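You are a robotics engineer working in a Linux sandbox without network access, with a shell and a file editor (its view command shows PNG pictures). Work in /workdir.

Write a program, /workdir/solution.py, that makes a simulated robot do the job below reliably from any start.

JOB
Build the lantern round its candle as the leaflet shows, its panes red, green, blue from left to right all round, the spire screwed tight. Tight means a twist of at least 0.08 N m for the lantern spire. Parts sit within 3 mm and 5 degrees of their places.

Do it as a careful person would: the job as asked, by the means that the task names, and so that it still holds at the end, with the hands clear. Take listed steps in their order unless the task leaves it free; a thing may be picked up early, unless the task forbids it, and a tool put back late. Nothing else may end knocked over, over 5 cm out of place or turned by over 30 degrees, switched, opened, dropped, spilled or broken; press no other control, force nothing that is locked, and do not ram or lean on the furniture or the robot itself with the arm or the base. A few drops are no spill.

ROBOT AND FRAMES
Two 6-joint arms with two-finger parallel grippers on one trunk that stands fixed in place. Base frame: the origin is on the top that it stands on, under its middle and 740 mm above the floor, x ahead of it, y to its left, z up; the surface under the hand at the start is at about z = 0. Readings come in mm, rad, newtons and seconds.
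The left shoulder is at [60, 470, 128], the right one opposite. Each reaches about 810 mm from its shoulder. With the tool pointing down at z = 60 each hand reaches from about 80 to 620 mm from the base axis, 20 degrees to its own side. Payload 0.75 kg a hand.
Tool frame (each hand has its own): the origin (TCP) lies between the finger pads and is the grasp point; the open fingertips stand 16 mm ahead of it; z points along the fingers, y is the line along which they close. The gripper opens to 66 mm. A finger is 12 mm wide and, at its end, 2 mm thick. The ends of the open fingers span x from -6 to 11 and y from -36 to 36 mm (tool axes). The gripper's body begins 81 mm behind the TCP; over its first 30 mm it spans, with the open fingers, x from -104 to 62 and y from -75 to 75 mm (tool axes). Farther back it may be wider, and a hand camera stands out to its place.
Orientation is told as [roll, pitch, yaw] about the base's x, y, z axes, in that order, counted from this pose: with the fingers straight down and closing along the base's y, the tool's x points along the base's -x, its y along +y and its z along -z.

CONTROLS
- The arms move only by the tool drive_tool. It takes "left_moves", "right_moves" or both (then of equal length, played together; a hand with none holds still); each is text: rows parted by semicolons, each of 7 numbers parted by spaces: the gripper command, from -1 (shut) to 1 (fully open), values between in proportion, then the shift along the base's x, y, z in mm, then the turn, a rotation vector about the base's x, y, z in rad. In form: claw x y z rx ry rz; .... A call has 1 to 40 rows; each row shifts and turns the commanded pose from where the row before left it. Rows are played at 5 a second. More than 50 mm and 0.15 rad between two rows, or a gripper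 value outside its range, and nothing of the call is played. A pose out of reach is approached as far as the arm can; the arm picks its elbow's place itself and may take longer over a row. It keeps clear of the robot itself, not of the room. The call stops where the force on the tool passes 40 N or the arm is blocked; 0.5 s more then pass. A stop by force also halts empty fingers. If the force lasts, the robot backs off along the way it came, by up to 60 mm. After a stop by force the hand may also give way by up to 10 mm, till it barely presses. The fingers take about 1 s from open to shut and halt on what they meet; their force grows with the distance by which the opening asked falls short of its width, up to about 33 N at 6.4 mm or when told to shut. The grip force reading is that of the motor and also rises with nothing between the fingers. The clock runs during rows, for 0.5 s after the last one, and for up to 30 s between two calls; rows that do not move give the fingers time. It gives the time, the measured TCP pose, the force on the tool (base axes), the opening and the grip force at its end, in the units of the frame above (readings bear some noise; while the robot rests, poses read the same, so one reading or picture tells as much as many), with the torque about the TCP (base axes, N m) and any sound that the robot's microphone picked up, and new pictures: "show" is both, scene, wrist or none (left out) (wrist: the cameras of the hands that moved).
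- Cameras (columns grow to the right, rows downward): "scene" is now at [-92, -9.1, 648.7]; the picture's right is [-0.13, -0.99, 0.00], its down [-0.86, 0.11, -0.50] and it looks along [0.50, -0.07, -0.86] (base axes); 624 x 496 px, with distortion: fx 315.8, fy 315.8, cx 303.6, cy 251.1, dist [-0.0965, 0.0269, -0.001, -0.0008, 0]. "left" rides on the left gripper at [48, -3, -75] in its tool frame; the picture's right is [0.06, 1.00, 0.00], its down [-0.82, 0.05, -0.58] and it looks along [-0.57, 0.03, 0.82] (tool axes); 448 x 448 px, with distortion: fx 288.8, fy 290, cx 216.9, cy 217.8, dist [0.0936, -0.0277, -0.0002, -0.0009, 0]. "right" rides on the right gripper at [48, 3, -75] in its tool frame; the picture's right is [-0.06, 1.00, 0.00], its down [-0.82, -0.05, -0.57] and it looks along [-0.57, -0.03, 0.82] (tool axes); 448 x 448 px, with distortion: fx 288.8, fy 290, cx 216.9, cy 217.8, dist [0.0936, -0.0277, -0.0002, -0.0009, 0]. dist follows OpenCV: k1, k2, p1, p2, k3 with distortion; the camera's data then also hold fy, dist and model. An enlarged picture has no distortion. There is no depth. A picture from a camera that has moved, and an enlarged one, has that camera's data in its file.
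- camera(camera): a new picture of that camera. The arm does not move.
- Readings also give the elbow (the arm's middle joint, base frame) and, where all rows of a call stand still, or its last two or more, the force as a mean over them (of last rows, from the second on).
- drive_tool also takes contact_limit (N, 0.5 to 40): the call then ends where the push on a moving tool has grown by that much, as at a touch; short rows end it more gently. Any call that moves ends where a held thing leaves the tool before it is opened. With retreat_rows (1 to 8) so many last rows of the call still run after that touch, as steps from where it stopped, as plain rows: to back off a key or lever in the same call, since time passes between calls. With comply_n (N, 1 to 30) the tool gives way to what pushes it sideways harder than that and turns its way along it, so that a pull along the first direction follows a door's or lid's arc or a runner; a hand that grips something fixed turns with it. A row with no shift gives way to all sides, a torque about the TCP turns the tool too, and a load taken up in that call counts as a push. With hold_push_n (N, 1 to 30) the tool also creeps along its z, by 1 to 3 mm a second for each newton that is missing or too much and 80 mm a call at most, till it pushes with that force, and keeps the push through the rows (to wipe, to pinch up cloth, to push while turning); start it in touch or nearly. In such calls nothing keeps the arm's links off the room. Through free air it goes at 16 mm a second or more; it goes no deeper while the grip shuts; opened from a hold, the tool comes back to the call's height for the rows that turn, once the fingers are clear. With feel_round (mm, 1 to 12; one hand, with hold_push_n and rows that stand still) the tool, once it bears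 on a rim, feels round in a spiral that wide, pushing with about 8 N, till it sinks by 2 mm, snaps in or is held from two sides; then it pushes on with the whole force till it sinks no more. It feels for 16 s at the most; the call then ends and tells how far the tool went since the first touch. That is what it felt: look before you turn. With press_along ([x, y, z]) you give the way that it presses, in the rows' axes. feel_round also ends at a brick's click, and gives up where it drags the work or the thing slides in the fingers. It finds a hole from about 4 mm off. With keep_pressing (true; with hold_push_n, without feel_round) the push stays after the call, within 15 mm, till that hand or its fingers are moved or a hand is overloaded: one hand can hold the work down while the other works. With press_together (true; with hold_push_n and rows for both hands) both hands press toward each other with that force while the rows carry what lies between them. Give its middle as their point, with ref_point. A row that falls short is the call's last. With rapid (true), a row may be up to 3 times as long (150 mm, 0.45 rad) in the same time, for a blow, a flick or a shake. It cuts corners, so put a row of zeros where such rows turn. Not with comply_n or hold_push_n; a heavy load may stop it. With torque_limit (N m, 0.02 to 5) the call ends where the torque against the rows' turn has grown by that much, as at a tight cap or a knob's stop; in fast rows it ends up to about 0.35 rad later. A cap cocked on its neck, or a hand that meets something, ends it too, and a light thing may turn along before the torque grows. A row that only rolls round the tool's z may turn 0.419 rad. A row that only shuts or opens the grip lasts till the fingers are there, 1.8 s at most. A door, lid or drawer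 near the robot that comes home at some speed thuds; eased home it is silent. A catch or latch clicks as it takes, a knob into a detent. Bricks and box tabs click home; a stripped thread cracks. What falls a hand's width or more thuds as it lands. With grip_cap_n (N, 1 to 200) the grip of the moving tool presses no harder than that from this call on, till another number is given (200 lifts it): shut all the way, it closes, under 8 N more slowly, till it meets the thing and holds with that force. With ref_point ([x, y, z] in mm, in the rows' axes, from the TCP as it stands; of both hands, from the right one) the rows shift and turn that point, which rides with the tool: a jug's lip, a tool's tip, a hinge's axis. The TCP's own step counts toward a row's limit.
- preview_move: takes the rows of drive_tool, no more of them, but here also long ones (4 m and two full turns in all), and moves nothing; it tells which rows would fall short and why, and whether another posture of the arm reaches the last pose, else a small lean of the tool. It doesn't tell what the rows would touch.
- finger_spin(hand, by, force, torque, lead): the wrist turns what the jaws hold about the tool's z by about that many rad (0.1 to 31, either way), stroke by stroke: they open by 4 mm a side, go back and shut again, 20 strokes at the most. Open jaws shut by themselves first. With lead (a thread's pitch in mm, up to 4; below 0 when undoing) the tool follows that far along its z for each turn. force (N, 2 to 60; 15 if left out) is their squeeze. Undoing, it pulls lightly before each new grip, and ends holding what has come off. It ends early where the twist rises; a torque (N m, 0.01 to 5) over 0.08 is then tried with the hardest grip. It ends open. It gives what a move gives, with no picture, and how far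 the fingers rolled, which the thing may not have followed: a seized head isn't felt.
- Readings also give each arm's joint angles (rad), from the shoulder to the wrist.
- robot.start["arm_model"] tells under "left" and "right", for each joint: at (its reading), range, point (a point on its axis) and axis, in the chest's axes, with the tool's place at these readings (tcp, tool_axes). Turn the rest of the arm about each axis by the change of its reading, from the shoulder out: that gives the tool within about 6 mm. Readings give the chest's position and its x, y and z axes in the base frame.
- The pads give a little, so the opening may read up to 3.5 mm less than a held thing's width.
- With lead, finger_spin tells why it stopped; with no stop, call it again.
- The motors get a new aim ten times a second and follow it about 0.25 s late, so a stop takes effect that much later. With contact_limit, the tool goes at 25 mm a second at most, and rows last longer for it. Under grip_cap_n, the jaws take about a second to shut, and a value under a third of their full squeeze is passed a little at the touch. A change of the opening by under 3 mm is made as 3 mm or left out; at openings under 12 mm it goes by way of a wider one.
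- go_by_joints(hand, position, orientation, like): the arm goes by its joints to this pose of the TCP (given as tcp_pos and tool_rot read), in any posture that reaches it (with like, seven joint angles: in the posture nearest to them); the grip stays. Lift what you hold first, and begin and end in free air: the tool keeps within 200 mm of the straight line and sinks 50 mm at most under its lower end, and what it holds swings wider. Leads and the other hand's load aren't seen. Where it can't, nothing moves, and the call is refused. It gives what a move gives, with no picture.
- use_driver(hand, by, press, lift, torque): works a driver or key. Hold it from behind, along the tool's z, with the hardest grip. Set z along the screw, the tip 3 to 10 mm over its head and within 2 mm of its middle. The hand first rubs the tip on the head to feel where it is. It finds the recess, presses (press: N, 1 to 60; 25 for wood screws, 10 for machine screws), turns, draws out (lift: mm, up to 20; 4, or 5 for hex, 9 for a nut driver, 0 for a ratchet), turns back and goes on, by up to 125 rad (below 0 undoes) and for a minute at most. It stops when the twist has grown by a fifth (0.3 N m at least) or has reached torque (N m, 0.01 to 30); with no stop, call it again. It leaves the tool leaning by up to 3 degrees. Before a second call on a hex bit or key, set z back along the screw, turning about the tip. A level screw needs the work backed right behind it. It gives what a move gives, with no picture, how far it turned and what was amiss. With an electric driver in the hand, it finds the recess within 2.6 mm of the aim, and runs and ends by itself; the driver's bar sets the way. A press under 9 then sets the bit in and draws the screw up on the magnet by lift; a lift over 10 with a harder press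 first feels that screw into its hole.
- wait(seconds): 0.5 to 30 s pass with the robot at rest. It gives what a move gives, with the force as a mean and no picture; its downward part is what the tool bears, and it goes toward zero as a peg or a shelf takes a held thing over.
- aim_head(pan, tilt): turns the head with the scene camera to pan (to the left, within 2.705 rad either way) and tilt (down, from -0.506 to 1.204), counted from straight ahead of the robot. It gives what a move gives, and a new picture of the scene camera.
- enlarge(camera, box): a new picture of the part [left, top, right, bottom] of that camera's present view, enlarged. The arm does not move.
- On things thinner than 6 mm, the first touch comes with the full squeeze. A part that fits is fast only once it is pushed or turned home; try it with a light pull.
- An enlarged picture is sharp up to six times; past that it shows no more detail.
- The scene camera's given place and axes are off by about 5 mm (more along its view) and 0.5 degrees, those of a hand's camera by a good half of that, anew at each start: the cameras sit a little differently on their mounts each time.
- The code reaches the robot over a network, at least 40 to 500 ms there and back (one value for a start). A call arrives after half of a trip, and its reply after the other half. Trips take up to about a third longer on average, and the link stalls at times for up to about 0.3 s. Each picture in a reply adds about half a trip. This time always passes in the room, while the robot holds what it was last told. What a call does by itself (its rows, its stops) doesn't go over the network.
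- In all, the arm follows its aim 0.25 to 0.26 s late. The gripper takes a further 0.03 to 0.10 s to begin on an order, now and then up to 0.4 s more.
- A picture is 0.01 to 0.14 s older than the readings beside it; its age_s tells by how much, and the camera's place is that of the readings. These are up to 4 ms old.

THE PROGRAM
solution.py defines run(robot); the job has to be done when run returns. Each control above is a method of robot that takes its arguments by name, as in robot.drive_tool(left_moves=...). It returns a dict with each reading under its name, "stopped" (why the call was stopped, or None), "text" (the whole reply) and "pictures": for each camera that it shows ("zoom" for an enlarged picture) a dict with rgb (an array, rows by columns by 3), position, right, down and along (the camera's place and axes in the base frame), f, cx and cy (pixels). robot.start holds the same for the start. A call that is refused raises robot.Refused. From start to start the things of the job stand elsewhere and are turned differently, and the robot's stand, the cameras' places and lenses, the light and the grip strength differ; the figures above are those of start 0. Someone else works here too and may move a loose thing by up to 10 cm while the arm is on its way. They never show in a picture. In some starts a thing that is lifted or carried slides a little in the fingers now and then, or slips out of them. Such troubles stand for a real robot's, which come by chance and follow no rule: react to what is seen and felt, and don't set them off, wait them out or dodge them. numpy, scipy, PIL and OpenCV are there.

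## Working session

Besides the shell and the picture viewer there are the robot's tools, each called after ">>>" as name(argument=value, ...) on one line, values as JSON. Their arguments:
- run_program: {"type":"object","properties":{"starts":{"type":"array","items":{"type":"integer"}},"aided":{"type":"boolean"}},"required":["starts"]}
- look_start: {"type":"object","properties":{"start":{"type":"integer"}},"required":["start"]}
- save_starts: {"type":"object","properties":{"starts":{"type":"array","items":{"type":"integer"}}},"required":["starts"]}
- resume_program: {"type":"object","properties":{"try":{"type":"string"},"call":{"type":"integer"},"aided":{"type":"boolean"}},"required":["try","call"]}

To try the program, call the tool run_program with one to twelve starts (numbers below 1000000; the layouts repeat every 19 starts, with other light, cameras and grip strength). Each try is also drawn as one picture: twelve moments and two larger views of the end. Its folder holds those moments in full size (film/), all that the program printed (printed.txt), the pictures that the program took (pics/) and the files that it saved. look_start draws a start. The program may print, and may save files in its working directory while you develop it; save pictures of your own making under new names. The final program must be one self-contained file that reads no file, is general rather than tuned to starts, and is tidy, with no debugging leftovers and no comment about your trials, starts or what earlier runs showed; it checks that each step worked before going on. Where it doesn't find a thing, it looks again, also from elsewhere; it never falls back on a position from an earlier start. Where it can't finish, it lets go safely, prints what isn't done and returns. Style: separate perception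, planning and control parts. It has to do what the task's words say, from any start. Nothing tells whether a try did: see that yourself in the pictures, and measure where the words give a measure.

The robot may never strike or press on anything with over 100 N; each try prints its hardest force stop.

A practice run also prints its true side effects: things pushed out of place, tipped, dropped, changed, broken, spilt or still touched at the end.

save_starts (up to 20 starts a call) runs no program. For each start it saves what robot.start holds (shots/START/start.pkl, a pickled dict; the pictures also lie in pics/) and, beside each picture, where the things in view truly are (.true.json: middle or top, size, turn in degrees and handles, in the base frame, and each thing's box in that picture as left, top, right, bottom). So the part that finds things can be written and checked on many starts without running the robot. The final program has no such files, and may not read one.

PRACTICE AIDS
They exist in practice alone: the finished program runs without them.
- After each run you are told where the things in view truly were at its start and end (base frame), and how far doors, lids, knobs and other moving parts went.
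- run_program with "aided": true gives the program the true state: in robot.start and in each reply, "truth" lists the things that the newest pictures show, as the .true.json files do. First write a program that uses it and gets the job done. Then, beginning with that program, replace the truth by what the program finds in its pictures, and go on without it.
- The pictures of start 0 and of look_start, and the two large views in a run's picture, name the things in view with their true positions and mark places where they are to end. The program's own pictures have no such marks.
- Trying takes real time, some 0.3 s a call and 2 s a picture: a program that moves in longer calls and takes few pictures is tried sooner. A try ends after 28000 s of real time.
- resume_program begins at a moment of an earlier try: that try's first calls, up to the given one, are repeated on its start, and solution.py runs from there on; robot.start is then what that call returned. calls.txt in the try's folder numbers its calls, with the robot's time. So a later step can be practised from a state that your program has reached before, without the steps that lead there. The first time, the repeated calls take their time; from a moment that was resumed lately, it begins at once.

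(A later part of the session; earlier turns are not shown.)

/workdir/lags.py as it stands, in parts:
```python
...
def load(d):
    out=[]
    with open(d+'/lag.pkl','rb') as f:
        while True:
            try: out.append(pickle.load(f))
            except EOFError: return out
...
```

```bash
cd /workdir && cat src/a_geometry.py src/b_shape.py src/d_fit.py; cat devhooks.py lg.py ed.py
```

```text
import re
from functools import cached_property

import cv2
import numpy as np
from scipy.spatial import ConvexHull
from scipy.spatial.transform import Rotation

# =============================================================================
# Geometry: poses are 4 x 4 matrices, lengths are mm, angles are rad
# =============================================================================

EX, EY, EZ = np.eye(3)
DEG = np.pi / 180
SIXTH = np.pi / 3
FINGERS_DOWN = np.diag([-1.0, 1.0, -1.0])


def unit(v):
    v = np.asarray(v, float)
    return v / (np.linalg.norm(v, axis=-1, keepdims=True) + 1e-12)


def wrap(angle, period=2 * np.pi):
    return (angle + period / 2) % period - period / 2


def polar(radius, angle, z=0.0):
    return np.stack(np.broadcast_arrays(radius * np.cos(angle), radius * np.sin(angle), z), -1)


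def rotation(vector):
    return cv2.Rodrigues(np.asarray(vector, float))[0]


def rotation_vector(matrix):
    return Rotation.from_matrix(matrix[:3, :3]).as_rotvec()


def pose(position=(0, 0, 0), axes=None):
    out = np.eye(4)
    out[:3, 3] = position
    if axes is not None:
        out[:3, :3] = axes
    return out


def shift(x=0.0, y=0.0, z=0.0):
    return pose((x, y, z))


def turn(axis, angle):
    return pose(axes=rotation(np.asarray(axis, float) * angle))


def upright(position, yaw):
    return pose(position, rotation(EZ * yaw))


def inverse(t):
    return pose(-t[:3, :3].T @ t[:3, 3], t[:3, :3].T)


def apply(t, points):
    return np.asarray(points, float) @ t[:3, :3].T + t[:3, 3]


def nudged(t, step):
    """The pose shifted by step[:3] and turned about its own origin by step[3:]."""
    return pose(t[:3, 3] + step[:3], rotation(step[3:]) @ t[:3, :3])


def difference(goal, t):
    """The step for which nudged(t, step) is goal."""
    return np.r_[goal[:3, 3] - t[:3, 3], rotation_vector(goal[:3, :3] @ t[:3, :3].T)]


def heading(v):
    return float(np.arctan2(v[1], v[0]))


def lean(t):
    """The angle between the pose's z axis and the vertical."""
    return float(np.arccos(np.clip(t[2, 2], -1, 1)))


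def turn_between(a, b):
    """The shortest rotation that takes direction a to direction b."""
    a, b = unit(a), unit(b)
    axis = np.cross(a, b)
    return rotation(unit(axis) * np.arctan2(np.linalg.norm(axis), a @ b))
from a_geometry import *
# =============================================================================
# Perception: models of the things, as edges to look for and solids that hide them
# =============================================================================


class Shape:
    def __init__(self, spacing=2.0, turned=False):
        self.spacing, self.turned = spacing, turned
        self.points = np.zeros((0, 3))
        self.tangents = np.zeros((0, 3))
        self.weights = np.zeros(0)
        self.cones = []
        self.solids = []

    def _add(self, points, tangents, weights):
        self.points = np.vstack([self.points, points])
        self.tangents = np.vstack([self.tangents, np.broadcast_to(tangents, points.shape)])
        self.weights = np.r_[self.weights, np.broadcast_to(weights, len(points))]

    def _fractions(self, length, spacing):
        count = max(2, int(length / (spacing or self.spacing) + 0.37))
        return (np.arange(count) + 0.5) / count

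    def line(self, a, b, weight=1.0, spacing=None):
        a, b = np.asarray(a, float), np.asarray(b, float)
        along = self._fractions(np.linalg.norm(b - a), spacing)
        self._add(a + along[:, None] * (b - a), unit(b - a), weight)

    def loop(self, corners, weight=1.0, spacing=None):
        for a, b in zip(corners, np.roll(corners, -1, 0)):
            self.line(a, b, weight, spacing)

    def arc(self, centre, radius, start=0.0, end=2 * np.pi, weight=1.0, spacing=None):
        angles = start + (end - start) * self._fractions(radius * (end - start), spacing)
        self._add(np.asarray(centre) + polar(radius, angles), polar(1, angles + np.pi / 2), weight)

    def hull(self, corners):
        """Adds the convex hull of the corners as a solid."""
        corners = np.asarray(corners, float)
        planes = np.unique(np.round(ConvexHull(corners).equations, 5), axis=0)
        middle = corners.mean(0)
        self.solids.append((planes, middle, np.linalg.norm(corners - middle, axis=1).max(), corners))

    def box(self, low, high, weight=1.0, spacing=None):
        corners = box_corners(low, high)
        for a in range(8):
            for bit in (1, 2, 4):
                if weight and not a & bit:
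                    self.line(corners[a], corners[a | bit], weight, spacing)
        self.hull(corners)

    def cone(self, xy, z0, r0, z1, r1, weight=1.0, spacing=None):
        """Adds a round solid with an axis along z; its outline depends on the view."""
        centre = np.array([xy[0], xy[1], 0.0])
        if weight:
            along = self._fractions(np.hypot(z1 - z0, r1 - r0), spacing)
            self.cones.append((centre, z0 + along * (z1 - z0), r0 + along * (r1 - r0),
                               (r1 - r0) / (z1 - z0), weight))
        angles = np.arange(20) * np.pi / 10
        self.hull(centre + np.vstack([polar(r0, angles, z0), polar(r1, angles, z1)]))

    def include(self, other, where, weight=1.0):
        """Adds another shape that stands upright at the given pose."""
        self._add(apply(where, other.points), other.tangents @ where[:3, :3].T, weight * other.weights)
        for centre, z, r, slope, cone_weight in other.cones:
            self.cones.append((apply(where, centre) * (1, 1, 0), z + where[2, 3], r, slope, weight * cone_weight))
        for planes, middle, radius, corners in other.solids:
            self.solids.append((planes @ inverse(where), apply(where, middle), radius, apply(where, corners)))

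    @cached_property
    def corners(self):
        return np.vstack([solid[3] for solid in self.solids])

    @cached_property
    def bounds(self):
        return np.array([self.corners.min(0), self.corners.max(0)])

    @cached_property
    def skin(self):
        """Points spread over the surface of the solids."""
        pitch = np.clip(np.ptp(self.bounds, axis=0).max() / 22, 5, 20)
        points = []
        for _, _, _, corners in self.solids:
            for triangle in corners[ConvexHull(corners).simplices]:
                n = 1 + int(np.linalg.norm(triangle - np.roll(triangle, 1, 0), axis=1).max() / pitch)
                shares = np.array([(a, b, n - a - b) for a in range(n + 1) for b in range(n + 1 - a)]) / n
                points.append(shares @ triangle)
        points = np.vstack(points)
        points = points[np.argsort(-np.linalg.norm(points - self.bounds.mean(0), axis=1))]
        return points[np.unique(np.floor(points / pitch), axis=0, return_index=True)[1]]

    def edges(self, eye):
        """Points, tangents and weights of all edges as seen from eye, hidden ones included."""
        points, tangents, weights = [self.points], [self.tangents], [self.weights]
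        for centre, z, r, slope, weight in self.cones:
            e = eye - centre
            cosine = (r[0] + slope * (e[2] - z[0])) / (np.hypot(e[0], e[1]) + 1e-9)
            if abs(cosine) < 0.97:
                for side in (-1, 1):
                    angle = heading(e) + side * np.arccos(cosine)
                    points.append(centre + polar(r, angle, z))
                    tangents.append(np.tile(unit(polar(slope, angle, 1.0)), (len(z), 1)))
                    weights.append(np.full(len(z), weight))
        return np.vstack(points), np.vstack(tangents), np.concatenate(weights)

    def hides(self, eye, points, margin):
        """Which points lie behind the solids, when these are grown by margin."""
        hidden = np.zeros(len(points), bool)
        rays = points - eye
        length2 = (rays ** 2).sum(1)
        for planes, middle, radius, _ in self.solids:
            nearest = np.clip(rays @ (middle - eye) / length2, 0, 1)
            miss = np.linalg.norm(eye + nearest[:, None] * rays - middle, axis=1)
            near = np.flatnonzero((miss < radius + abs(margin)) & ~hidden)
            if not len(near):
                continue
            rate = rays[near] @ planes[:, :3].T
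            rate[np.abs(rate) < 1e-9] = 1e-9
            crossing = -(planes[:, :3] @ eye + planes[:, 3] - margin) / rate
            enter = np.where(rate < 0, crossing, 0).max(1)
            leave = np.where(rate > 0, crossing, 1).min(1)
            hidden[near] = np.maximum(enter, 0) < np.minimum(leave, 1)
        return hidden


def hexagon(radius, z):
    return polar(radius, np.arange(6) * SIXTH, z)


def box_corners(low, high):
    return np.array([[x, y, z] for x in (low[0], high[0]) for y in (low[1], high[1])
                     for z in (low[2], high[2])], float)
from b_shape import *
# =============================================================================
# Perception: fitting a model to the edges in pictures
# =============================================================================


LINEAR_LIGHT = ((np.arange(256) / 255) ** 2.2).astype(np.float32)
FAINT_EDGE, CLEAR_EDGE = 0.02, 0.08


class View:
    """A picture without distortion, and the pose of its camera in some frame."""

    def __init__(self, picture, camera=None):
        rgb = np.ascontiguousarray(picture["rgb"])
        self.f, self.cx, self.cy = picture["f"], picture["cx"], picture["cy"]
        if picture.get("dist") is not None:
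            lens = np.array([[self.f, 0, self.cx], [0, picture["fy"], self.cy], [0, 0, 1]])
            plain = np.array([[self.f, 0, self.cx], [0, self.f, self.cy], [0, 0, 1]])
            maps = cv2.initUndistortRectifyMap(lens, np.asarray(picture["dist"], float), None, plain,
                                               rgb.shape[1::-1], cv2.CV_32FC1)
            rgb = cv2.remap(rgb, *maps, cv2.INTER_CUBIC, borderMode=cv2.BORDER_REPLICATE)
        self.rgb = rgb
        self.size = np.array(rgb.shape[1::-1])
        self.light = cv2.GaussianBlur(LINEAR_LIGHT[rgb], (0, 0), 0.7)
        self.place(reported_camera(picture) if camera is None else camera)

    def place(self, camera):
        self.camera = camera
        self.eye = camera[:3, 3]

    def project(self, points):
        local = (np.asarray(points, float) - self.eye) @ self.camera[:3, :3]
        return local[..., :2] / np.maximum(local[..., 2:], 1.0) * self.f + (self.cx, self.cy)

    def rays(self, pixels):
        flat = (np.asarray(pixels, float) - (self.cx, self.cy)) / self.f
        return unit(np.concatenate([flat, np.ones_like(flat[..., :1])], -1)) @ self.camera[:3, :3].T

    def at_height(self, pixels, z):
        rays = self.rays(pixels)
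        return self.eye + rays * (z - self.eye[2]) / rays[..., 2:]

    def contains(self, pixels, border=3):
        return ((pixels >= border) & (pixels <= self.size - 1 - border)).all(-1)

    def sample(self, pixels):
        pixels = pixels.astype(np.float32)
        return cv2.remap(self.light, pixels[..., 0], pixels[..., 1], cv2.INTER_LINEAR,
                         borderMode=cv2.BORDER_REPLICATE)


def reported_camera(picture):
    axes = np.array([picture["right"], picture["down"], picture["along"]], float).T
    return pose(picture["position"], Rotation.from_matrix(axes).as_matrix())


def frame(lens, camera, points, border):
    """The part of a camera's picture that holds the points and a border in mm; all of it without points."""
    size = np.array(lens["rgb"].shape[1::-1])
    if points is None:
        return (0, 0, *size)
    local = apply(inverse(camera), points)
    depth = np.maximum(local[:, 2:], 20.0)
    flat = np.clip(local[:, :2] / depth, -1.2, 1.2)
    pixels = flat * (1 + lens["dist"][0] * (flat ** 2).sum(1, keepdims=True)) * lens["f"] + (lens["cx"], lens["cy"])
    pad = border * lens["f"] / depth
    low, high = np.clip((pixels - pad).min(0), 0, size), np.clip((pixels + pad).max(0), 0, size)
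    side = np.minimum(np.maximum(high - low, max(size.min() / 6, 0.6 * (high - low).max())), size)
    low = np.clip((low + high - side) / 2, 0, size - side)
    return (*low, *(low + side))


class Outline:
    """The edges of a shape that a view shows, and the steps of colour found near them."""

    def __init__(self, view, shape, where, screens=()):
        self.view = view
        eye = apply(inverse(where), view.eye)
        points, tangents, weights = shape.edges(eye)
        placed = apply(where, points)
        pixels = view.project(placed)
        along = view.project(apply(where, points + 0.1 * tangents)) - pixels
        scale = view.f / np.linalg.norm(placed - view.eye, axis=1)
        keep = view.contains(pixels) & (np.linalg.norm(along, axis=1) > 0.015 * scale)
        keep[keep] = ~shape.hides(eye, points[keep], -0.12)
        for screen, screen_pose, margin in screens:
            local = inverse(screen_pose)
            keep[keep] = ~screen.hides(apply(local, view.eye), apply(local, placed[keep]), margin)
        self.keep = keep
        self.points, self.weights = points[keep], weights[keep]
        self.pixels, self.scale = pixels[keep], scale[keep]
        self.along = unit(along[keep])
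        self.normals = self.along[:, ::-1] * (1, -1)

    def search(self, reach):
        """Keeps the clearest few steps of colour within reach pixels of each edge point."""
        reach = int(np.clip(np.ceil(reach), 2, 40))
        across = np.arange(-reach - 2, reach + 3)
        line = self.pixels[:, None] + across[None, :, None] * self.normals[:, None]
        colours = sum(self.view.sample(line + side * self.along[:, None]) for side in (-1.5, 0, 1.5)) / 3
        slope = np.linalg.norm(colours[:, 2:] - colours[:, :-2], axis=2) / 2
        before, middle, after = slope[:, :-2], slope[:, 1:-1], slope[:, 2:]
        contrast = middle / (colours[:, 2:-2].max(2) + 0.03)
        peaks = np.where((middle >= before) & (middle > after), contrast, 0)
        best = np.argsort(-peaks, axis=1)[:, :4]
        before, middle, after, peaks = (np.take_along_axis(a, best, 1) for a in (before, middle, after, peaks))
        fine = 0.5 * (before - after) / np.minimum(before - 2 * middle + after, -1e-9)
        self.offsets = best - reach + np.clip(fine, -0.5, 0.5)
        self.strength = np.clip((peaks - FAINT_EDGE) / (CLEAR_EDGE - FAINT_EDGE), 0, 1)

    def match(self, where, tolerance):
        """Residuals in pixels, their trust (0 to 1) and their derivatives by a step of the pose."""
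        view = self.view
        placed = apply(where, self.points)
        moved = ((view.project(placed) - self.pixels) * self.normals).sum(1)
        gaps = self.offsets - moved[:, None]
        trust = self.strength * np.clip(1 - (gaps / tolerance) ** 2, 0, 1) ** 2
        best = trust.argmax(1)[:, None]
        local = (placed - view.eye) @ view.camera[:3, :3]
        depthwise = -(self.normals * local[:, :2]).sum(1) / local[:, 2]
        by_shift = np.c_[self.normals, depthwise] * (view.f / local[:, 2:]) @ view.camera[:3, :3].T
        jacobian = np.c_[by_shift, np.cross(placed - where[:3, 3], by_shift)]
        return np.take_along_axis(gaps, best, 1)[:, 0], np.take_along_axis(trust, best, 1)[:, 0], jacobian


class Fit:
    """A fitted pose, with the share and the number of edge points that bear it out."""

    def __init__(self, where, support, count, information):
        self.pose, self.support, self.count, self.information = where, support, count, information


def spread(shift_mm, turn_rad, axes=np.eye(3)):
    """The information matrix of a pose with these standard deviations along and about the axes."""
    out = np.zeros((6, 6))
    for k, sigma in ((0, shift_mm), (3, turn_rad)):
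        out[k:k + 3, k:k + 3] = axes @ np.diag(np.broadcast_to(sigma, 3) ** -2.0) @ axes.T
    return out


def fit(views, shape, guess, prior, reach, screens=(), anchor=None):
    """Refines a pose whose edges lie within reach mm of those in the views."""
    where = guess
    anchor = guess if anchor is None else anchor
    result = Fit(guess, 0.0, 0, prior)
    for stage in (reach, 0.5 * reach, 0.2 * reach, 0.0):
        outlines = [o for o in (Outline(v, shape, where, screens) for v in views) if len(o.points)]
        if not outlines:
            return result
        tolerances = [max(1.5, max(stage, 0.25) * np.median(o.scale)) for o in outlines]
        for outline, tolerance in zip(outlines, tolerances):
            outline.search(tolerance)
        for _ in range(4):
            information, pull = prior.copy(), prior @ difference(anchor, where)
            information[3:, 3:] += 1e8 * shape.turned * np.outer(where[:3, 2], where[:3, 2])
            agree = total = count = 0.0
            for outline, tolerance in zip(outlines, tolerances):
                gaps, trust, jacobian = outline.match(where, tolerance)
                weights = trust * outline.weights / (0.5 * tolerance) ** 2
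                information += jacobian.T @ (jacobian * weights[:, None])
                pull += jacobian.T @ (weights * gaps)
                agree += outline.weights @ (trust > 0.15)
                total += outline.weights.sum()
                count += (trust > 0.15).sum()
            where = nudged(where, np.linalg.solve(information, pull))
        result = Fit(where, agree / total, int(count), information)
    return result


class EdgeMaps:
    """For each of twelve directions, how clearly each cell of a shrunk view lies on an edge with that normal."""

    def __init__(self, view, where, grain):
        self.shrink = max(1.0, grain * view.f / np.linalg.norm(where - view.eye))
        small = cv2.resize(view.rgb, None, fx=1 / self.shrink, fy=1 / self.shrink, interpolation=cv2.INTER_AREA)
        small = cv2.GaussianBlur(small.astype(np.float32), (0, 0), 0.6)
        gx, gy = (cv2.Sobel(small, cv2.CV_32F, *order) / 8 for order in ((1, 0), (0, 1)))
        xx, yy, xy = (gx * gx).sum(2), (gy * gy).sum(2), (gx * gy).sum(2)
        normal = 0.5 * np.arctan2(2 * xy, xx - yy)
        clear = np.clip(np.sqrt(xx + yy) / (small.max(2) + 60) / 0.05 - 0.2, 0, 1)
        maps = [clear * (np.cos(normal - np.float32(k * np.pi / 12)) ** 8 - 0.3) for k in range(12)]
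        self.maps = np.array([cv2.GaussianBlur(m, (0, 0), 0.7) for m in maps])

    def cells(self, pixels):
        return np.round((pixels + 0.5) / self.shrink - 0.5).astype(int)

    @staticmethod
    def directions(outline):
        return np.round(np.arctan2(outline.normals[:, 1], outline.normals[:, 0]) * 12 / np.pi).astype(int) % 12


def best_guesses(view, shape, guesses, reach, screens=(), grain=1.0, count=1, normal=EZ):
    """Slides each guess by up to reach mm in a plane; gives those that meet the most edges."""
    edges = EdgeMaps(view, apply(guesses[0], shape.points.mean(0)), grain)
    steps = int(np.ceil(reach / grain))
    steps = min(steps, int(np.ceil(reach * view.f / np.linalg.norm(guesses[0][:3, 3] - view.eye) / edges.shrink)) + 1)
    maps = np.pad(edges.maps, ((0, 0), (steps + 2,) * 2, (steps + 2,) * 2))
    side = 2 * steps + 1
    ranked = []
    for guess in guesses:
        outline = Outline(view, shape, guess, screens)
        if len(outline.points) < 10:
            continue
        score = np.zeros((side, side), np.float32)
        for (column, row), k, weight in zip(edges.cells(outline.pixels) + 2, edges.directions(outline), outline.weights):
            score += weight * maps[k, row:row + side, column:column + side]
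        row, column = np.unravel_index(score.argmax(), score.shape)
        middle = apply(guess, outline.points.mean(0)) - view.eye
        ray = view.rays(view.project(view.eye + middle) + edges.shrink * np.array([column - steps, row - steps]))
        slid = pose(ray * (middle @ normal) / (ray @ normal) - middle) @ guess
        ranked.append((score.max() / (outline.weights.sum() + 10), slid))
    ranked.sort(key=lambda entry: -entry[0])
    return [where for _, where in ranked[:count]] or guesses[:1]


def best_shifts(view, shape, guesses, shifts, screens, count):
    """Of all guesses with all shifts, some that meet the most edges and are not alike."""
    edges = EdgeMaps(view, apply(guesses[0], shape.points.mean(0)), 0.6)
    maps = np.pad(edges.maps, ((0, 0), (1, 1), (1, 1)))
    ranked = []
    for guess in guesses:
        outline = Outline(view, shape, guess, screens)
        cells = edges.cells(view.project(apply(guess, outline.points) + shifts[:, None])) + 1
        cells = np.clip(cells, 0, np.array(maps.shape[:0:-1]) - 1)
        scores = maps[edges.directions(outline), cells[..., 1], cells[..., 0]] @ outline.weights
        ranked += [(scores[k] / (outline.weights.sum() + 10), pose(shifts[k]) @ guess) for k in np.argsort(-scores)[:8]]
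    chosen = []
    for _, where in sorted(ranked, key=lambda entry: -entry[0]):
        if all(np.abs(apply(where, shape.bounds) - apply(other, shape.bounds)).max() > 2.5 for other in chosen):
            chosen.append(where)
            if len(chosen) == count:
                break
    return chosen
"""development only: logging, overlays, checkpoints"""
import sys,pickle,os,time
sys.path[:0]=['/workdir','/workdir/src']
import numpy as np, cv2
np.set_printoptions(precision=2,suppress=True,linewidth=200)
DD=np.array([1,1,1,57.3,57.3,57.3])
class D: link=None; n=0; calls=0; t0=time.time()
def log(*a):
    t=D.link.readings['time_s'] if D.link else 0
    with open('log.txt','a') as f: print('%6.1f c%d'%(t,D.calls),*[('%.2f'%x if isinstance(x,float) else x) for x in a],file=f)
def show(view,shape,found,tag,before=None,screens=()):
    import dev
    from a_geometry import difference
    D.n+=1
    log(f'[{D.n}]',tag,'sup %.2f n %d'%(found.support,found.count),'' if before is None else difference(found.pose,before)*DD)
    os.makedirs('ov',exist_ok=True)
    im=dev.overlay(view,[(shape,found.pose)],1.25,screens); cv2.putText(im,f'{D.n} {tag} {found.support:.2f}',(4,16),0,0.5,(255,255,255),2)
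    cv2.imwrite(f'ov/{D.n:03d}.jpg',im)
    pickle.dump(dict(rgb=cv2.imencode('.png',view.rgb)[1],f=view.f,cx=view.cx,cy=view.cy,camera=view.camera,found=found.pose,before=before,tag=tag,
        tools=[(a.pose,a.width) for a in D.job.arms],things=[(t.name,t.pose if t.known else None,t.local,('arm',D.job.arms.index(t.holder)) if t.holder in D.job.arms else None if t.holder is None else D.job.world.things.index(t.holder)) for t in D.job.world.things]),open(f'ov/{D.n:03d}.pkl','wb'))
class Counting:
    def __init__(s,robot): s._r=robot; s.start=robot.start; s.Refused=robot.Refused
    def __getattr__(s,name):
        if name.startswith('__'): raise AttributeError(name)
        f=getattr(s._r,name)
        def g(**kw):
            r=f(**kw); D.calls+=1
            if r.get("stopped") and "asked for" not in r["stopped"]: log('STOPPED',name,r['stopped'])
            if r.get('sound'): log('SOUND',name,r['sound'])
            return r
        return g
def attach(job):
    D.link,D.job=job.link,job; job.link.robot=Counting(job.link.robot)
def checkpoint(job,name):
    import c_parts
    robot=job.link.robot; job.link.robot=None
    class P(pickle.Pickler):
        def persistent_id(s,o):
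            for k,v in vars(c_parts).items():
                if v is o and isinstance(o,c_parts.Shape): return k
    os.makedirs('ck',exist_ok=True)
    P(open(f'ck/{name}.pkl','wb')).dump((job,D.calls)); job.link.robot=robot; log('CHECKPOINT',name,'call',D.calls)
def restore(robot,path):
    import c_parts
    class U(pickle.Unpickler):
        def persistent_load(s,k): return getattr(c_parts,k)
    job,D.calls=U(open(path,'rb')).load(); job.link.robot=robot; attach(job); return job
def truth_survey(job):
    from a_geometry import upright,turn,shift,EZ,EY,DEG,inverse,apply,pose
    import c_parts as C
    T=job.link.readings['truth']; W=job.world; g=lambda s:[t for t in T if s in t['name']]
    up=lambda t,d=0: upright([*t['centre'][:2],t['foot_top_z'][0]],(t['yaw']+d)*DEG)
    W.foot.put(up(g('foot')[0],90)); W.roof.put(up(g('roof')[0],90)); W.candle.put(up(g('candle')[0]))
    for rack,parts,name in((W.post_rack,W.posts,'post'),(W.pane_rack,W.panes,'pane')):
        ts=g(name); c=np.mean([t['centre'] for t in ts],0); rack.put(upright((c[0],c[1],0),ts[0]['yaw']*DEG))
        for p,t in zip(parts,ts):
            p.put(up(t),rack)
            if name=='pane': p.colour=t['name'].split()[0]
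    s=g('spire')[0]; W.spire.put(upright(s['centre'],(s['yaw']+180)*DEG)@turn(EY,np.pi/2)@shift(z=-21))
    W.leaflet.put(upright((412.5,155,0),5.3*DEG))

def lag_log(arm,path,aims,sense,free):
    with open('lag.pkl','ab') as f: pickle.dump(dict(side=arm.side,path=path,aims=np.array(aims),sense=sense,free=free,q=arm.q,load=[t.name for t in D.job.world.load_of(arm)],jz=arm.chain.jacobian(arm.q)[2],call=D.calls,F=arm.reading('force')),f)
"""lg.py run [start]: short digest of the logs"""
import sys,glob,re
for d in sorted(glob.glob(f'/workdir/runs/{int(sys.argv[1]):03d}_start{sys.argv[2] if len(sys.argv)>2 else "*"}')):
    print('#####',d[14:]); out=None
    for l in open(d+'/log.txt'):
        m=re.match(r'\s*([\d.]+) c(\d+) (.*)',l)
        if not m: continue
        t,c,x=m.groups(); x=x.strip()
        nums=lambda s:[float(v) for v in re.findall(r'-?\d+\.?\d*',s[s.rindex('['):])]
        if x.startswith('=='):
            if out: print(out)
            out=f'{float(t):.0f}s c{c} {x[3:].replace(" in its socket","").replace("slide in ","")}:'
        elif 'TROUBLE' in x or 'SOUND' in x or 'STOPPED' in x: out+=f' <<c{c} {x[:90]}>>'
        elif x.startswith('lower') and not x.startswith('lower -'): out+=' p'
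        elif x.startswith('lifted') or x.startswith('finger_spin') or x.startswith('roof error'): out+=' ('+x[:110]+')'
        elif x.startswith('stroke'): out+=' s'+x.split()[1]
        elif x.startswith('calibrated'): out+=' cal'+x.split()[-1]
        elif x.startswith('['):
            n=re.match(r'\[(\d+)\] (.*) sup ([\d.]+)',x)
            if not n: continue
            if 'search' in x:
                if 'find the parts' not in out: out+=f' #{n[1]}:{n[2][:24]}'
                continue
            v=nums(x) if x.endswith(']') else [0]*6
            big=max(map(abs,v[:3]))>(6 if 'held' in x else 8)
            if float(n[3])<0.7 or big: out+=f' #{n[1]}:{n[2]} {n[3]}'+(str([round(a) for a in v]) if big else '')
    print(out)
def sub(path,old,new,count=1):
    path='/workdir/src/'+path+'.py'; s=open(path).read(); assert s.count(old)>=1,(path,old); open(path,'w').write(s.replace(old,new,count))
def between(path,start,end,new):
    """replaces from start up to (not including) end; end None = to the end of the file"""
    path='/workdir/src/'+path+'.py'; s=open(path).read(); a=s.index(start); b=len(s) if end is None else s.index(end,a+1); open(path,'w').write(s[:a]+new+s[b:])
```

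```bash
cd /workdir && grep -n "screw the spire" runs/033_start28/log.txt; awk '/screw the spire/{f=1} f' runs/033_start28/log.txt | cut -c1-190 | head -90
```

```text
262: 519.7 c286 == screw the spire tight
 519.7 c286 == screw the spire tight
 525.0 c287 spots [array([110., 210.]), array([155., 210.]), array([ 80., 180.])]
 533.5 c289 [87] spire sup 0.96 n 235 [-1.85  0.89  0.43  0.4   1.18 -0.45]
 537.1 c290 at spire [-0.79  0.8  -0.09 -0.13  0.03 -0.15] tilt 42.24
 538.5 c291 width 26.90
 546.8 c294 [88] held spire sup 0.95 n 210 [ 0.35  0.08  1.4  -0.08 -0.05  0.02]
 549.8 c295   down [-0.87  0.76 -0.17 -0.16 -0.02  0.22] [-2.3 -1.4  7.7]
 552.6 c298 [89] spire sup 0.88 n 219 [-0.42 -0.26 -0.28 -0.11  0.5  -0.  ]
 556.5 c300 [90] spire sup 0.84 n 209 [ 1.25 -0.25  0.48 -0.17 -0.46  0.  ]
 559.5 c301 at spire [ 0.24 -0.44  0.76 -0.39 -0.08  0.01] tilt 0.67
 560.7 c302 width 27.90
 567.9 c305 [91] held spire sup 0.97 n 216 [-0.11 -0.03  0.83  0.56  0.27 -0.02]
 567.9 c306 [92] roof sup 0.90 n 451 [ 6.   -3.23 -0.16 -0.24  0.5   1.01]
 570.8 c307   over [-0.49 -1.35 19.43]
 572.0 c308   over [-0.56 -0.06 16.11]
 573.9 c309   lower 2.00 [0.27 0.11 4.33] [ 2.1 -9.1  3.5]
 573.9 c310 [93] roof sup 0.89 n 240 [ 0.27 -0.32  0.22 -0.36 -0.15 -0.08]
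 575.9 c313 [94] roof sup 0.89 n 239 [ 1.17 -0.86  3.46 -0.89 -0.33 -0.09]
 575.9 c313   lifted 3.25 followed True
 581.7 c319 [95] roof sup 0.77 n 406 [-0.07  1.19 -0.21  0.27  0.1  -0.78]
 581.7 c320 [96] spire sup 0.95 n 229 [ 0.23 -0.52 -0.2   0.43  0.98 -0.01]
 581.7 c320   regrip [-0.51  0.12 -0.02 -1.18 -0.22 -0.  ] spire [-0.09 -0.01  3.82]
 585.6 c323   stroke 3.82 28.20 [ 0.03  0.1  -0.01]
 588.4 c327 [97] roof sup 0.87 n 560 [ 0.2  -0.07  0.07  0.02 -0.01  0.11]
 588.4 c328 [98] spire sup 0.96 n 230 [-0.05 -0.01  0.    0.04 -0.02 -0.  ]
 588.4 c328   regrip [-0.13 -0.06  0.82 -1.26 -0.37 -0.  ] spire [-0.07 -0.06  3.83]
 592.0 c331   stroke 3.83 28.20 [0.04 0.06 0.  ]
 594.7 c335 [99] roof sup 0.86 n 554 [-0.01 -0.08  0.03 -0.05 -0.01 -0.06]
 594.7 c336 [100] spire sup 0.96 n 231 [-0.01 -0.   -0.01 -0.01 -0.02  0.  ]
 594.7 c336   regrip [-0.5  -0.28  1.72 -1.37 -0.58  0.  ] spire [-0.06 -0.07  3.82]
 598.4 c339   stroke 3.82 28.60 [-0.09  0.   -0.01]
 601.1 c343 [101] roof sup 0.86 n 555 [-0.06  0.03 -0.17  0.04  0.04 -0.03]
 601.1 c344 [102] spire sup 0.96 n 230 [-0.04  0.01 -0.03 -0.    0.   -0.  ]
 601.1 c344   regrip [-0.06 -0.55  2.74 -1.44 -0.72 -0.  ] spire [-0.06 -0.11  3.79]
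 606.2 c348   stroke 3.79 28.60 [ 0.01  0.08 -0.01]
 608.9 c352 [103] roof sup 0.88 n 559 [ 0.22 -0.17  0.15 -0.05 -0.   -0.06]
 608.9 c353 [104] spire sup 0.95 n 228 [ 0.01 -0.02 -0.01  0.02 -0.04  0.  ]
 608.9 c353   regrip [ 0.13 -0.92 -0.46  0.16 -0.26 -0.  ] spire [-0.05 -0.09  3.78]
 612.7 c356   stroke 3.78 28.20 [ 0.    0.05 -0.05]
 615.4 c360 [105] roof sup 0.89 n 566 [ 0.22  0.05 -0.06 -0.05  0.01 -0.3 ]
 615.4 c361 [106] spire sup 0.94 n 225 [-0.01  0.01  0.01  0.02  0.02 -0.  ]
 615.4 c361   regrip [ 0.3  -1.24  0.51  0.01 -0.37 -0.  ] spire [-0.05 -0.11  3.79]
 619.2 c364   stroke 3.79 28.20 [ 0.03  0.07 -0.05]
 622.0 c368 [107] roof sup 0.88 n 560 [ 0.14  0.06  0.09  0.   -0.02 -0.01]
 622.0 c369 [108] spire sup 0.93 n 225 [ 0.01  0.    0.    0.   -0.   -0.  ]
 622.0 c369   regrip [ 0.49 -1.4   1.23 -0.06 -0.51 -0.  ] spire [-0.05 -0.1   3.79]
 626.0 c372   stroke 3.79 27.90 [-0.08  0.05 -0.05]
 628.8 c376 [109] roof sup 0.87 n 559 [ 0.06  0.01  0.    0.06 -0.02 -0.13]
 628.8 c377 [110] spire sup 0.94 n 225 [-0.01  0.   -0.01 -0.01 -0.01  0.  ]
 628.8 c377   regrip [ 0.49 -1.73  2.26 -0.14 -0.66  0.  ] spire [-0.05 -0.11  3.78]
 633.9 c381   stroke 3.78 28.20 [0.03 0.06 0.02]
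 636.6 c385 [111] roof sup 0.87 n 561 [ 0.03 -0.29 -0.03 -0.08  0.02 -0.01]
 636.6 c386 [112] spire sup 0.95 n 228 [-0.03 -0.01 -0.02 -0.03 -0.    0.  ]
 636.6 c386   regrip [-0.04 -0.46  1.3  -0.24 -0.33 -0.  ] spire [-0.04 -0.14  3.76]
 640.5 c389   stroke 3.76 28.20 [0.01 0.09 0.01]
 643.2 c393 [113] roof sup 0.87 n 559 [-0.46  0.27  0.15  0.07  0.07 -0.14]
 643.2 c394 [114] spire sup 0.95 n 228 [ 0.01 -0.   -0.01  0.02 -0.03 -0.  ]
 643.2 c394   regrip [ 0.1  -0.91  2.16 -0.26 -0.46 -0.  ] spire [-0.03 -0.13  3.75]
 648.1 c398   stroke 3.75 28.20 [-0.09  0.03  0.01]
 650.8 c402 [115] roof sup 0.89 n 573 [ 0.25  0.12 -0.07 -0.07 -0.03 -0.11]
 650.8 c403 [116] spire sup 0.94 n 227 [-0.01 -0.    0.01  0.    0.02 -0.  ]
 650.8 c403   regrip [-0.1  -1.35  3.34 -0.48 -0.53  0.  ] spire [-0.03 -0.13  3.76]
 655.8 c407   stroke 3.76 28.20 [-0.13  0.01 -0.04]
 658.5 c411 [117] roof sup 0.88 n 563 [-0.03 -0.31 -0.05  0.05  0.06  0.12]
 658.5 c412 [118] spire sup 0.95 n 228 [ 0.03  0.01  0.04  0.03 -0.01 -0.  ]
 658.5 c412   regrip [-0.59 -0.75  1.11 -0.17 -0.19  0.  ] spire [-0.05 -0.11  3.8 ]
 662.2 c415   stroke 3.80 28.20 [0.04 0.06 0.  ]
 665.0 c419 [119] roof sup 0.88 n 564 [-0.47  0.01 -0.15  0.   -0.08 -0.2 ]
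 665.0 c420 [120] spire sup 0.95 n 227 [-0.04 -0.   -0.02 -0.06  0.03  0.  ]
 665.0 c420   regrip [ 0.14 -1.17  2.29 -0.31 -0.3  -0.  ] spire [-0.04 -0.15  3.79]
 670.1 c424   stroke 3.79 27.90 [0.01 0.05 0.  ]
 672.8 c428 [121] roof sup 0.88 n 561 [ 0.14  0.06 -0.01  0.01  0.04  0.03]
 672.8 c429 [122] spire sup 0.95 n 228 [ 0.   -0.01  0.   -0.01 -0.02  0.  ]
 672.8 c429   regrip [ 0.15 -1.51  2.92 -0.41 -0.39 -0.  ] spire [-0.03 -0.14  3.79]
 677.7 c433   stroke 3.79 28.20 [ 0.05  0.06 -0.01]
 680.4 c437 [123] roof sup 0.89 n 569 [ 0.59  0.25  0.    0.05  0.   -0.13]
 680.4 c438 [124] spire sup 0.92 n 221 [ 0.02 -0.02  0.04 -0.   -0.01  0.  ]
 680.4 c438   regrip [-0.26 -0.85  1.85 -0.22 -0.21 -0.  ] spire [-0.02 -0.12  3.83]
 685.5 c442   stroke 3.83 27.90 [-0.06  0.01 -0.02]
 688.2 c446 [125] roof sup 0.89 n 567 [-0.37 -0.31  0.09 -0.09 -0.02  0.15]
 688.2 c447 [126] spire sup 0.94 n 225 [-0.02  0.02 -0.03  0.02  0.03 -0.  ]
 688.2 c447   regrip [ 0.05 -1.12  2.1  -0.41 -0.38 -0.  ] spire [-0.03 -0.14  3.81]
 693.3 c451   stroke 3.81 27.90 [0.01 0.05 0.02]
 759.6 c452 finger_spin 5.08 3 None
 759.6 c453 STOPPED finger_spin the force on the tool changed by as much as was asked; the commanded pose is now the measured one
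 827.0 c453 finger_spin 3.49 3 None
 827.0 c454 STOPPED finger_spin the jaws are shut, and hold nothing
 831.5 c454 finger_spin 0.00 0 None
 831.5 c455 STOPPED finger_spin the jaws are shut, and hold nothing
 833.5 c455 finger_spin 0.00 0 None
```

```bash
cd /workdir && awk '/screw the spire/{f=1} f' runs/033_start27/log.txt | cut -c1-190 | head -90; ls runs/033_start27 | head -20
```

```text
 588.2 c296 == screw the spire tight
 594.3 c298 [93] spire sup 0.85 n 212 [-0.92 -2.79  0.06  0.03  0.44  0.  ]
 597.5 c299 at spire [ 1.47 -0.1   1.45 -0.14  0.16 -0.02] tilt 0.19
 599.2 c300 width 27.90
 606.5 c303 [94] held spire sup 0.96 n 208 [-0.55  0.08 -0.97  0.33  0.    0.  ]
 606.5 c304 [95] roof sup 0.90 n 382 [ 0.23  0.39  0.29  0.26 -0.05  0.1 ]
 609.6 c305   over [ 0.58  0.95 18.19]
 610.9 c306   over [ 0.64  1.08 18.32]
 612.2 c307   over [ 0.38  1.1  17.81]
 613.5 c308   over [ 0.56  0.68 18.02]
 614.8 c309   over [ 0.26  0.61 17.82]
 616.9 c310   lower 2.00 [0.38 0.39 4.  ] [1.6 8.7 4.3]
 616.9 c311 [96] roof sup 0.91 n 252 [ 0.41  0.04 -0.1   0.11  0.26  0.14]
 620.1 c315 [97] roof sup 0.90 n 251 [ 0.99 -0.71  4.52  0.31  0.04  0.04]
 620.1 c315   lifted 4.65 followed True
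 628.0 c320 [98] roof sup 0.81 n 375 [ 0.34  0.35 -0.02 -0.03  0.09 -0.39]
 628.0 c321 [99] spire sup 0.95 n 227 [-1.73 -0.39  0.08  0.44 -0.14  0.  ]
 628.0 c321   regrip [ 1.55 -0.62  1.84 -0.33 -0.08  0.  ] spire [-0.12  0.03  3.54]
 634.3 c324   stroke 3.54 27.30 [ 0.13 -0.07  0.05]
 638.3 c327 [100] roof sup 0.91 n 564 [ 0.06  0.37  0.05  0.02  0.14 -2.85]
 638.3 c328 [101] spire sup 0.93 n 224 [-0.05  0.02 -0.41 -0.   -0.07  0.  ]
 638.3 c328   regrip [ 2.03 -1.26  7.04  0.13 -0.37 -0.  ] spire [-0.17  0.06  3.13]
 645.1 c331   stroke 3.13 28.10 [-0.11 -0.02  0.03]
 648.8 c334 [102] roof sup 0.90 n 558 [-0.27 -0.08 -0.04  0.09  0.07  0.84]
 648.8 c335 [103] spire sup 0.97 n 234 [-0.07  0.05 -0.49 -0.02 -0.06 -0.  ]
 648.8 c335   regrip [ 2.38 -1.57  7.75 -0.14 -0.69 -0.  ] spire [-0.21  0.14  2.64]
 656.2 c338   stroke 2.64 25.60 [-0.24 -0.01  0.05]
 660.1 c341 [104] roof sup 0.86 n 498 [-0.62 -0.55 -0.22 -0.12 -0.2   0.32]
 660.1 c342 [105] spire sup 0.93 n 225 [ 0.33 -0.12 -0.51 -0.04  0.02 -0.  ]
 660.1 c342   regrip [ 4.77  0.1   8.52  0.06 -1.01  0.  ] spire [ 0.05 -0.1   2.13]
 667.0 c345   stroke 2.13 27.40 [-0.13  0.05  0.04]
 670.8 c348 [106] roof sup 0.91 n 564 [ 0.02  0.27  0.04 -0.04 -0.   -0.49]
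 670.8 c349 [107] spire sup 0.95 n 229 [-0.22  0.08 -0.38  0.07  0.11 -0.  ]
 670.8 c349   regrip [ 3.87 -1.59  8.89 -0.05 -1.03 -0.  ] spire [-0.12  0.06  1.75]
 678.2 c352   stroke 1.75 26.60 [-0.13  0.11  0.03]
 682.0 c355 [108] roof sup 0.90 n 542 [0.17 0.11 0.32 0.13 0.12 0.12]
 682.0 c356 [109] spire sup 0.95 n 228 [-0.09  0.03 -0.49 -0.06 -0.06  0.  ]
 682.0 c356   regrip [ 3.97 -0.25  7.54 -0.27 -0.95  0.  ] spire [-0.19  0.12  1.25]
 686.1 c359 STOPPED drive_tool stopped in row 8 (right hand): the held thing left the tool; the commanded pose is now the measured one
 689.2 c359   stroke 1.25 7.90 [-0.09  0.07 -0.03]
 693.8 c363 [110] roof sup 0.93 n 582 [-0.34 -0.2  -0.29 -0.11  0.02  1.87]
 693.8 c364 [111] spire sup 0.95 n 231 [-0.04  0.   -0.16  0.09 -0.01 -0.  ]
 693.8 c364   regrip [-1.47 -0.53  8.66 -0.29  0.22  0.  ] spire [-0.23  0.13  1.1 ]
 759.4 c366 finger_spin 5.03 5 None
 764.4 c370 [112] roof sup 0.85 n 422 [-0.31  0.44  0.08  0.04 -0.01 -0.53]
 764.4 c371 [113] spire sup 0.95 n 226 [ 0.07 -0.02 -0.96 -0.04 -0.02 -0.  ]
 764.4 c371   regrip [  0.22   0.36 -11.83   0.91  -0.66  -0.  ] spire [-0.17  0.08  0.14]
 768.9 c373 CHECKPOINT 16 call 373
 768.9 c373 == centre the roof
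 773.2 c375 [114] foot sup 0.88 n 862 [ 0.79  0.08 -0.48 -0.01 -0.35 -0.37]
 773.2 c376 [115] roof sup 0.90 n 723 [ 0.01 -0.53  0.16 -0.31 -0.06  0.33]
 773.2 c376 roof error [-0.41  0.81  0.36 -0.02  0.15 -0.67]
 773.2 c376 CHECKPOINT 17 call 376
calls.txt
ck
film
film.png
lag.pkl
log.txt
ov
pics
printed.txt
solution.py
```

```bash
cd /workdir && sed -n '314,332p' runs/033_start28/calls.txt | cut -c1-260; echo; sed -n '320,328p' runs/033_start27/calls.txt | cut -c1-260; python - <<'E'
import pickle
f=open('/workdir/runs/033_start28/lag.pkl','rb')
import numpy as np
np.set_printoptions(precision=3,suppress=True,linewidth=200)
while True:
    try: d=pickle.load(f)
    except EOFError: break
    if 309<=d['call']<=350: print(d['call'],d['q'])
E
```

```text
314 577.4 s drive_tool
315 579.0 s drive_tool
316 579.7 s go_by_joints
317 580.9 s drive_tool
318 581.7 s drive_tool
319 581.7 s enlarge
320 582.0 s enlarge
321 582.9 s go_by_joints
322 584.8 s drive_tool
323 585.6 s drive_tool
324 586.4 s go_by_joints
325 587.6 s drive_tool
326 588.4 s drive_tool
327 588.4 s enlarge
328 588.6 s enlarge
329 589.5 s go_by_joints
330 591.3 s drive_tool
331 592.0 s drive_tool
332 592.8 s go_by_joints

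320 628.2 s enlarge
321 628.6 s enlarge
322 630.0 s drive_tool
323 631.9 s drive_tool
324 634.3 s drive_tool
325 635.6 s drive_tool
326 638.3 s drive_tool
327 638.4 s enlarge
328 638.9 s enlarge
309 [ 1.343  0.328  1.162  0.015  1.65  -1.462]
311 [ 1.343  0.327  1.162  0.016  1.651 -1.462]
314 [ 1.342  0.327  1.165  0.015  1.647 -1.463]
346 [ 1.344  0.349  1.134  0.012  1.681 -3.059]
```

```bash
cd /workdir && awk '/screw the spire/{f=1} f' runs/033_start28/log.txt | cut -c1-190 | sed -n '91,140p'; cat t15.py
```

```text
 833.5 c456 STOPPED finger_spin the jaws are shut, and hold nothing
 835.6 c456 finger_spin 0.00 0 None
 835.6 c456 TROUBLE the spire does not get tight
 839.5 c460 [127] roof sup 0.90 n 593 [ 1.06 -0.84 -0.11 -0.22 -0.35  0.82]
 839.5 c461 [128] spire sup 0.94 n 233 [ 0.11 -0.18 -1.52  0.18  0.07 -0.  ]
 839.5 c461   regrip [ 3.53  0.93 40.21  0.5   0.25  0.  ] spire [0.11 0.   2.29]
 844.2 c462 TROUBLE the left arm was held up (None)
 848.0 c465 [129] roof sup 0.90 n 551 [-0.49  0.75  0.23  0.09  0.29 -0.44]
 848.0 c466 [130] spire sup 0.91 n 219 [-0.07  0.09  0.11  0.04  0.02 -0.  ]
 848.0 c466   regrip [ 0.95 -1.14  2.83 -0.09  0.06  0.  ] spire [ 0.04 -0.09  2.4 ]
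 854.9 c470   stroke 2.40 26.90 [-0.08 -0.04  0.03]
 858.0 c473 [131] roof sup 0.89 n 560 [ 0.76  0.28 -0.19  0.31 -0.03  4.39]
 858.0 c474 [132] spire sup 0.95 n 226 [ 0.03  0.34 -0.23 -0.12  0.01  0.  ]
 858.0 c474   regrip [ 0.43 -0.81  1.53 -0.08  0.35  0.  ] spire [-0.3  -0.11  2.18]
 866.3 c476   stroke 2.18 28.60 [0.18 0.07 0.01]
 869.0 c480 [133] roof sup 0.85 n 521 [-0.72  0.22  0.01  0.01  0.13 -7.08]
 869.0 c481 [134] spire sup 0.97 n 233 [-0.07 -0.07 -0.58 -0.2  -0.08  0.  ]
 869.0 c481   regrip [ 1.5  -1.05  2.94 -0.22 -0.02 -0.  ] spire [-0.21 -0.16  1.59]
 874.4 c485   stroke 1.59 28.60 [-0.13  0.   -0.02]
 877.1 c489 [135] roof sup 0.87 n 555 [ 0.23 -0.01  0.1  -0.04  0.02  0.26]
 877.1 c490 [136] spire sup 0.97 n 232 [-0.04 -0.05 -0.02  0.02  0.01 -0.  ]
 877.1 c490   regrip [ 0.46 -0.75  1.08 -0.17 -0.19 -0.  ] spire [-0.15 -0.18  1.57]
 937.3 c491 finger_spin 6.84 7 None
 989.3 c492 finger_spin 4.12 6 None
 993.9 c496 [137] roof sup 0.78 n 396 [-0.26  0.94  0.13 -0.14 -0.01  4.29]
 993.9 c497 [138] spire sup 0.96 n 228 [ 0.02 -0.1  -1.48  0.16 -0.01 -0.  ]
 993.9 c497   regrip [ 3.28 -1.85 -4.05 -0.46 -0.23  0.  ] spire [-0.06 -0.13  0.09]
 998.3 c500 CHECKPOINT 16 call 500
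 998.3 c500 == centre the roof
1004.9 c502 [139] foot sup 0.52 n 443 [ 7.76 -2.87  0.9  -0.86 -0.39  1.16]
1004.9 c502 TROUBLE the foot is not where it was
1010.2 c505 [140] search foot 0 0.67 [0.82 0.5  0.04 0.37] sup 0.67 n 913 
1010.2 c505 found foot [167.88  24.14  17.59] 3.42
1018.8 c507 [141] foot sup 0.58 n 469 [-0.9   0.87  1.84  0.89  0.11 -0.07]
1018.8 c508 [142] roof sup 0.89 n 660 [-4.35 -2.9   0.25 -0.4  -0.79 -0.67]
1018.8 c508 roof error [ 0.76  2.57  0.1  -1.11 -0.17  1.04]
1022.6 c510 [143] roof sup 0.90 n 612 [ 0.05 -0.73 -1.29 -0.09  0.45 -0.41]
1025.2 c511 at spire [ 1.38 -0.23 -0.04  0.02  0.13 -0.24] tilt 0.20
1026.6 c512 width 27.90
1026.6 c513 [144] roof sup 0.89 n 490 [ 0.95  0.69  0.26 -0.01  0.07 -0.23]
1028.4 c514   lower 3.00 [0.36 0.12 1.4 ] [-0.5  8.3 -0.3]
1029.6 c515   lower -0.50 [1.05 0.75 1.02] [ 2.1 -9.   3.1]
1036.2 c519 [145] foot sup 0.77 n 722 [ 1.66  0.58 -0.46 -0.67 -1.11  0.66]
1036.2 c520 [146] roof sup 0.91 n 677 [-0.31 -0.75  0.03 -0.12  0.46 -0.46]
1036.2 c520 roof error [ 0.81 -1.41  2.17 -0.13  0.26 -0.31]
1040.0 c522 [147] roof sup 0.89 n 603 [ 0.23 -0.26 -1.64  0.01  0.42 -0.35]
1042.6 c523 at spire [ 0.9  -0.09  0.19  0.11  0.03 -0.12] tilt 0.08
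1044.0 c524 width 27.90
1044.0 c525 [148] roof sup 0.89 n 483 [ 0.46  0.66  0.39 -0.16  0.08  0.06]
1045.4 c526   lower 3.00 [ 1.06 -0.33  2.27] [-0.1  4.6  1.8]
import pickle,sys,numpy as np
np.set_printoptions(precision=1,suppress=True,linewidth=220)
def rd(f):
    o=[];f=open(f,'rb')
    while True:
        try:o.append(pickle.load(f))
        except EOFError:return o
if __name__=='__main__':
  for r in rd(sys.argv[1]):
    if int(sys.argv[2])<=r['call']<=int(sys.argv[3]):
        p=r['path']; f=lambda v:' '.join('%6.1f'%(x*1000) for x in v)
        print('c%d %d rows%3d plan'%(r['call'],r['free'],len(p)),f(np.clip(p[-1]-p[0],-.999,.999)),'| err',f(r['q']-p[-1]),'| q-aim',f(r['q']-r['aims'][-1]))
```

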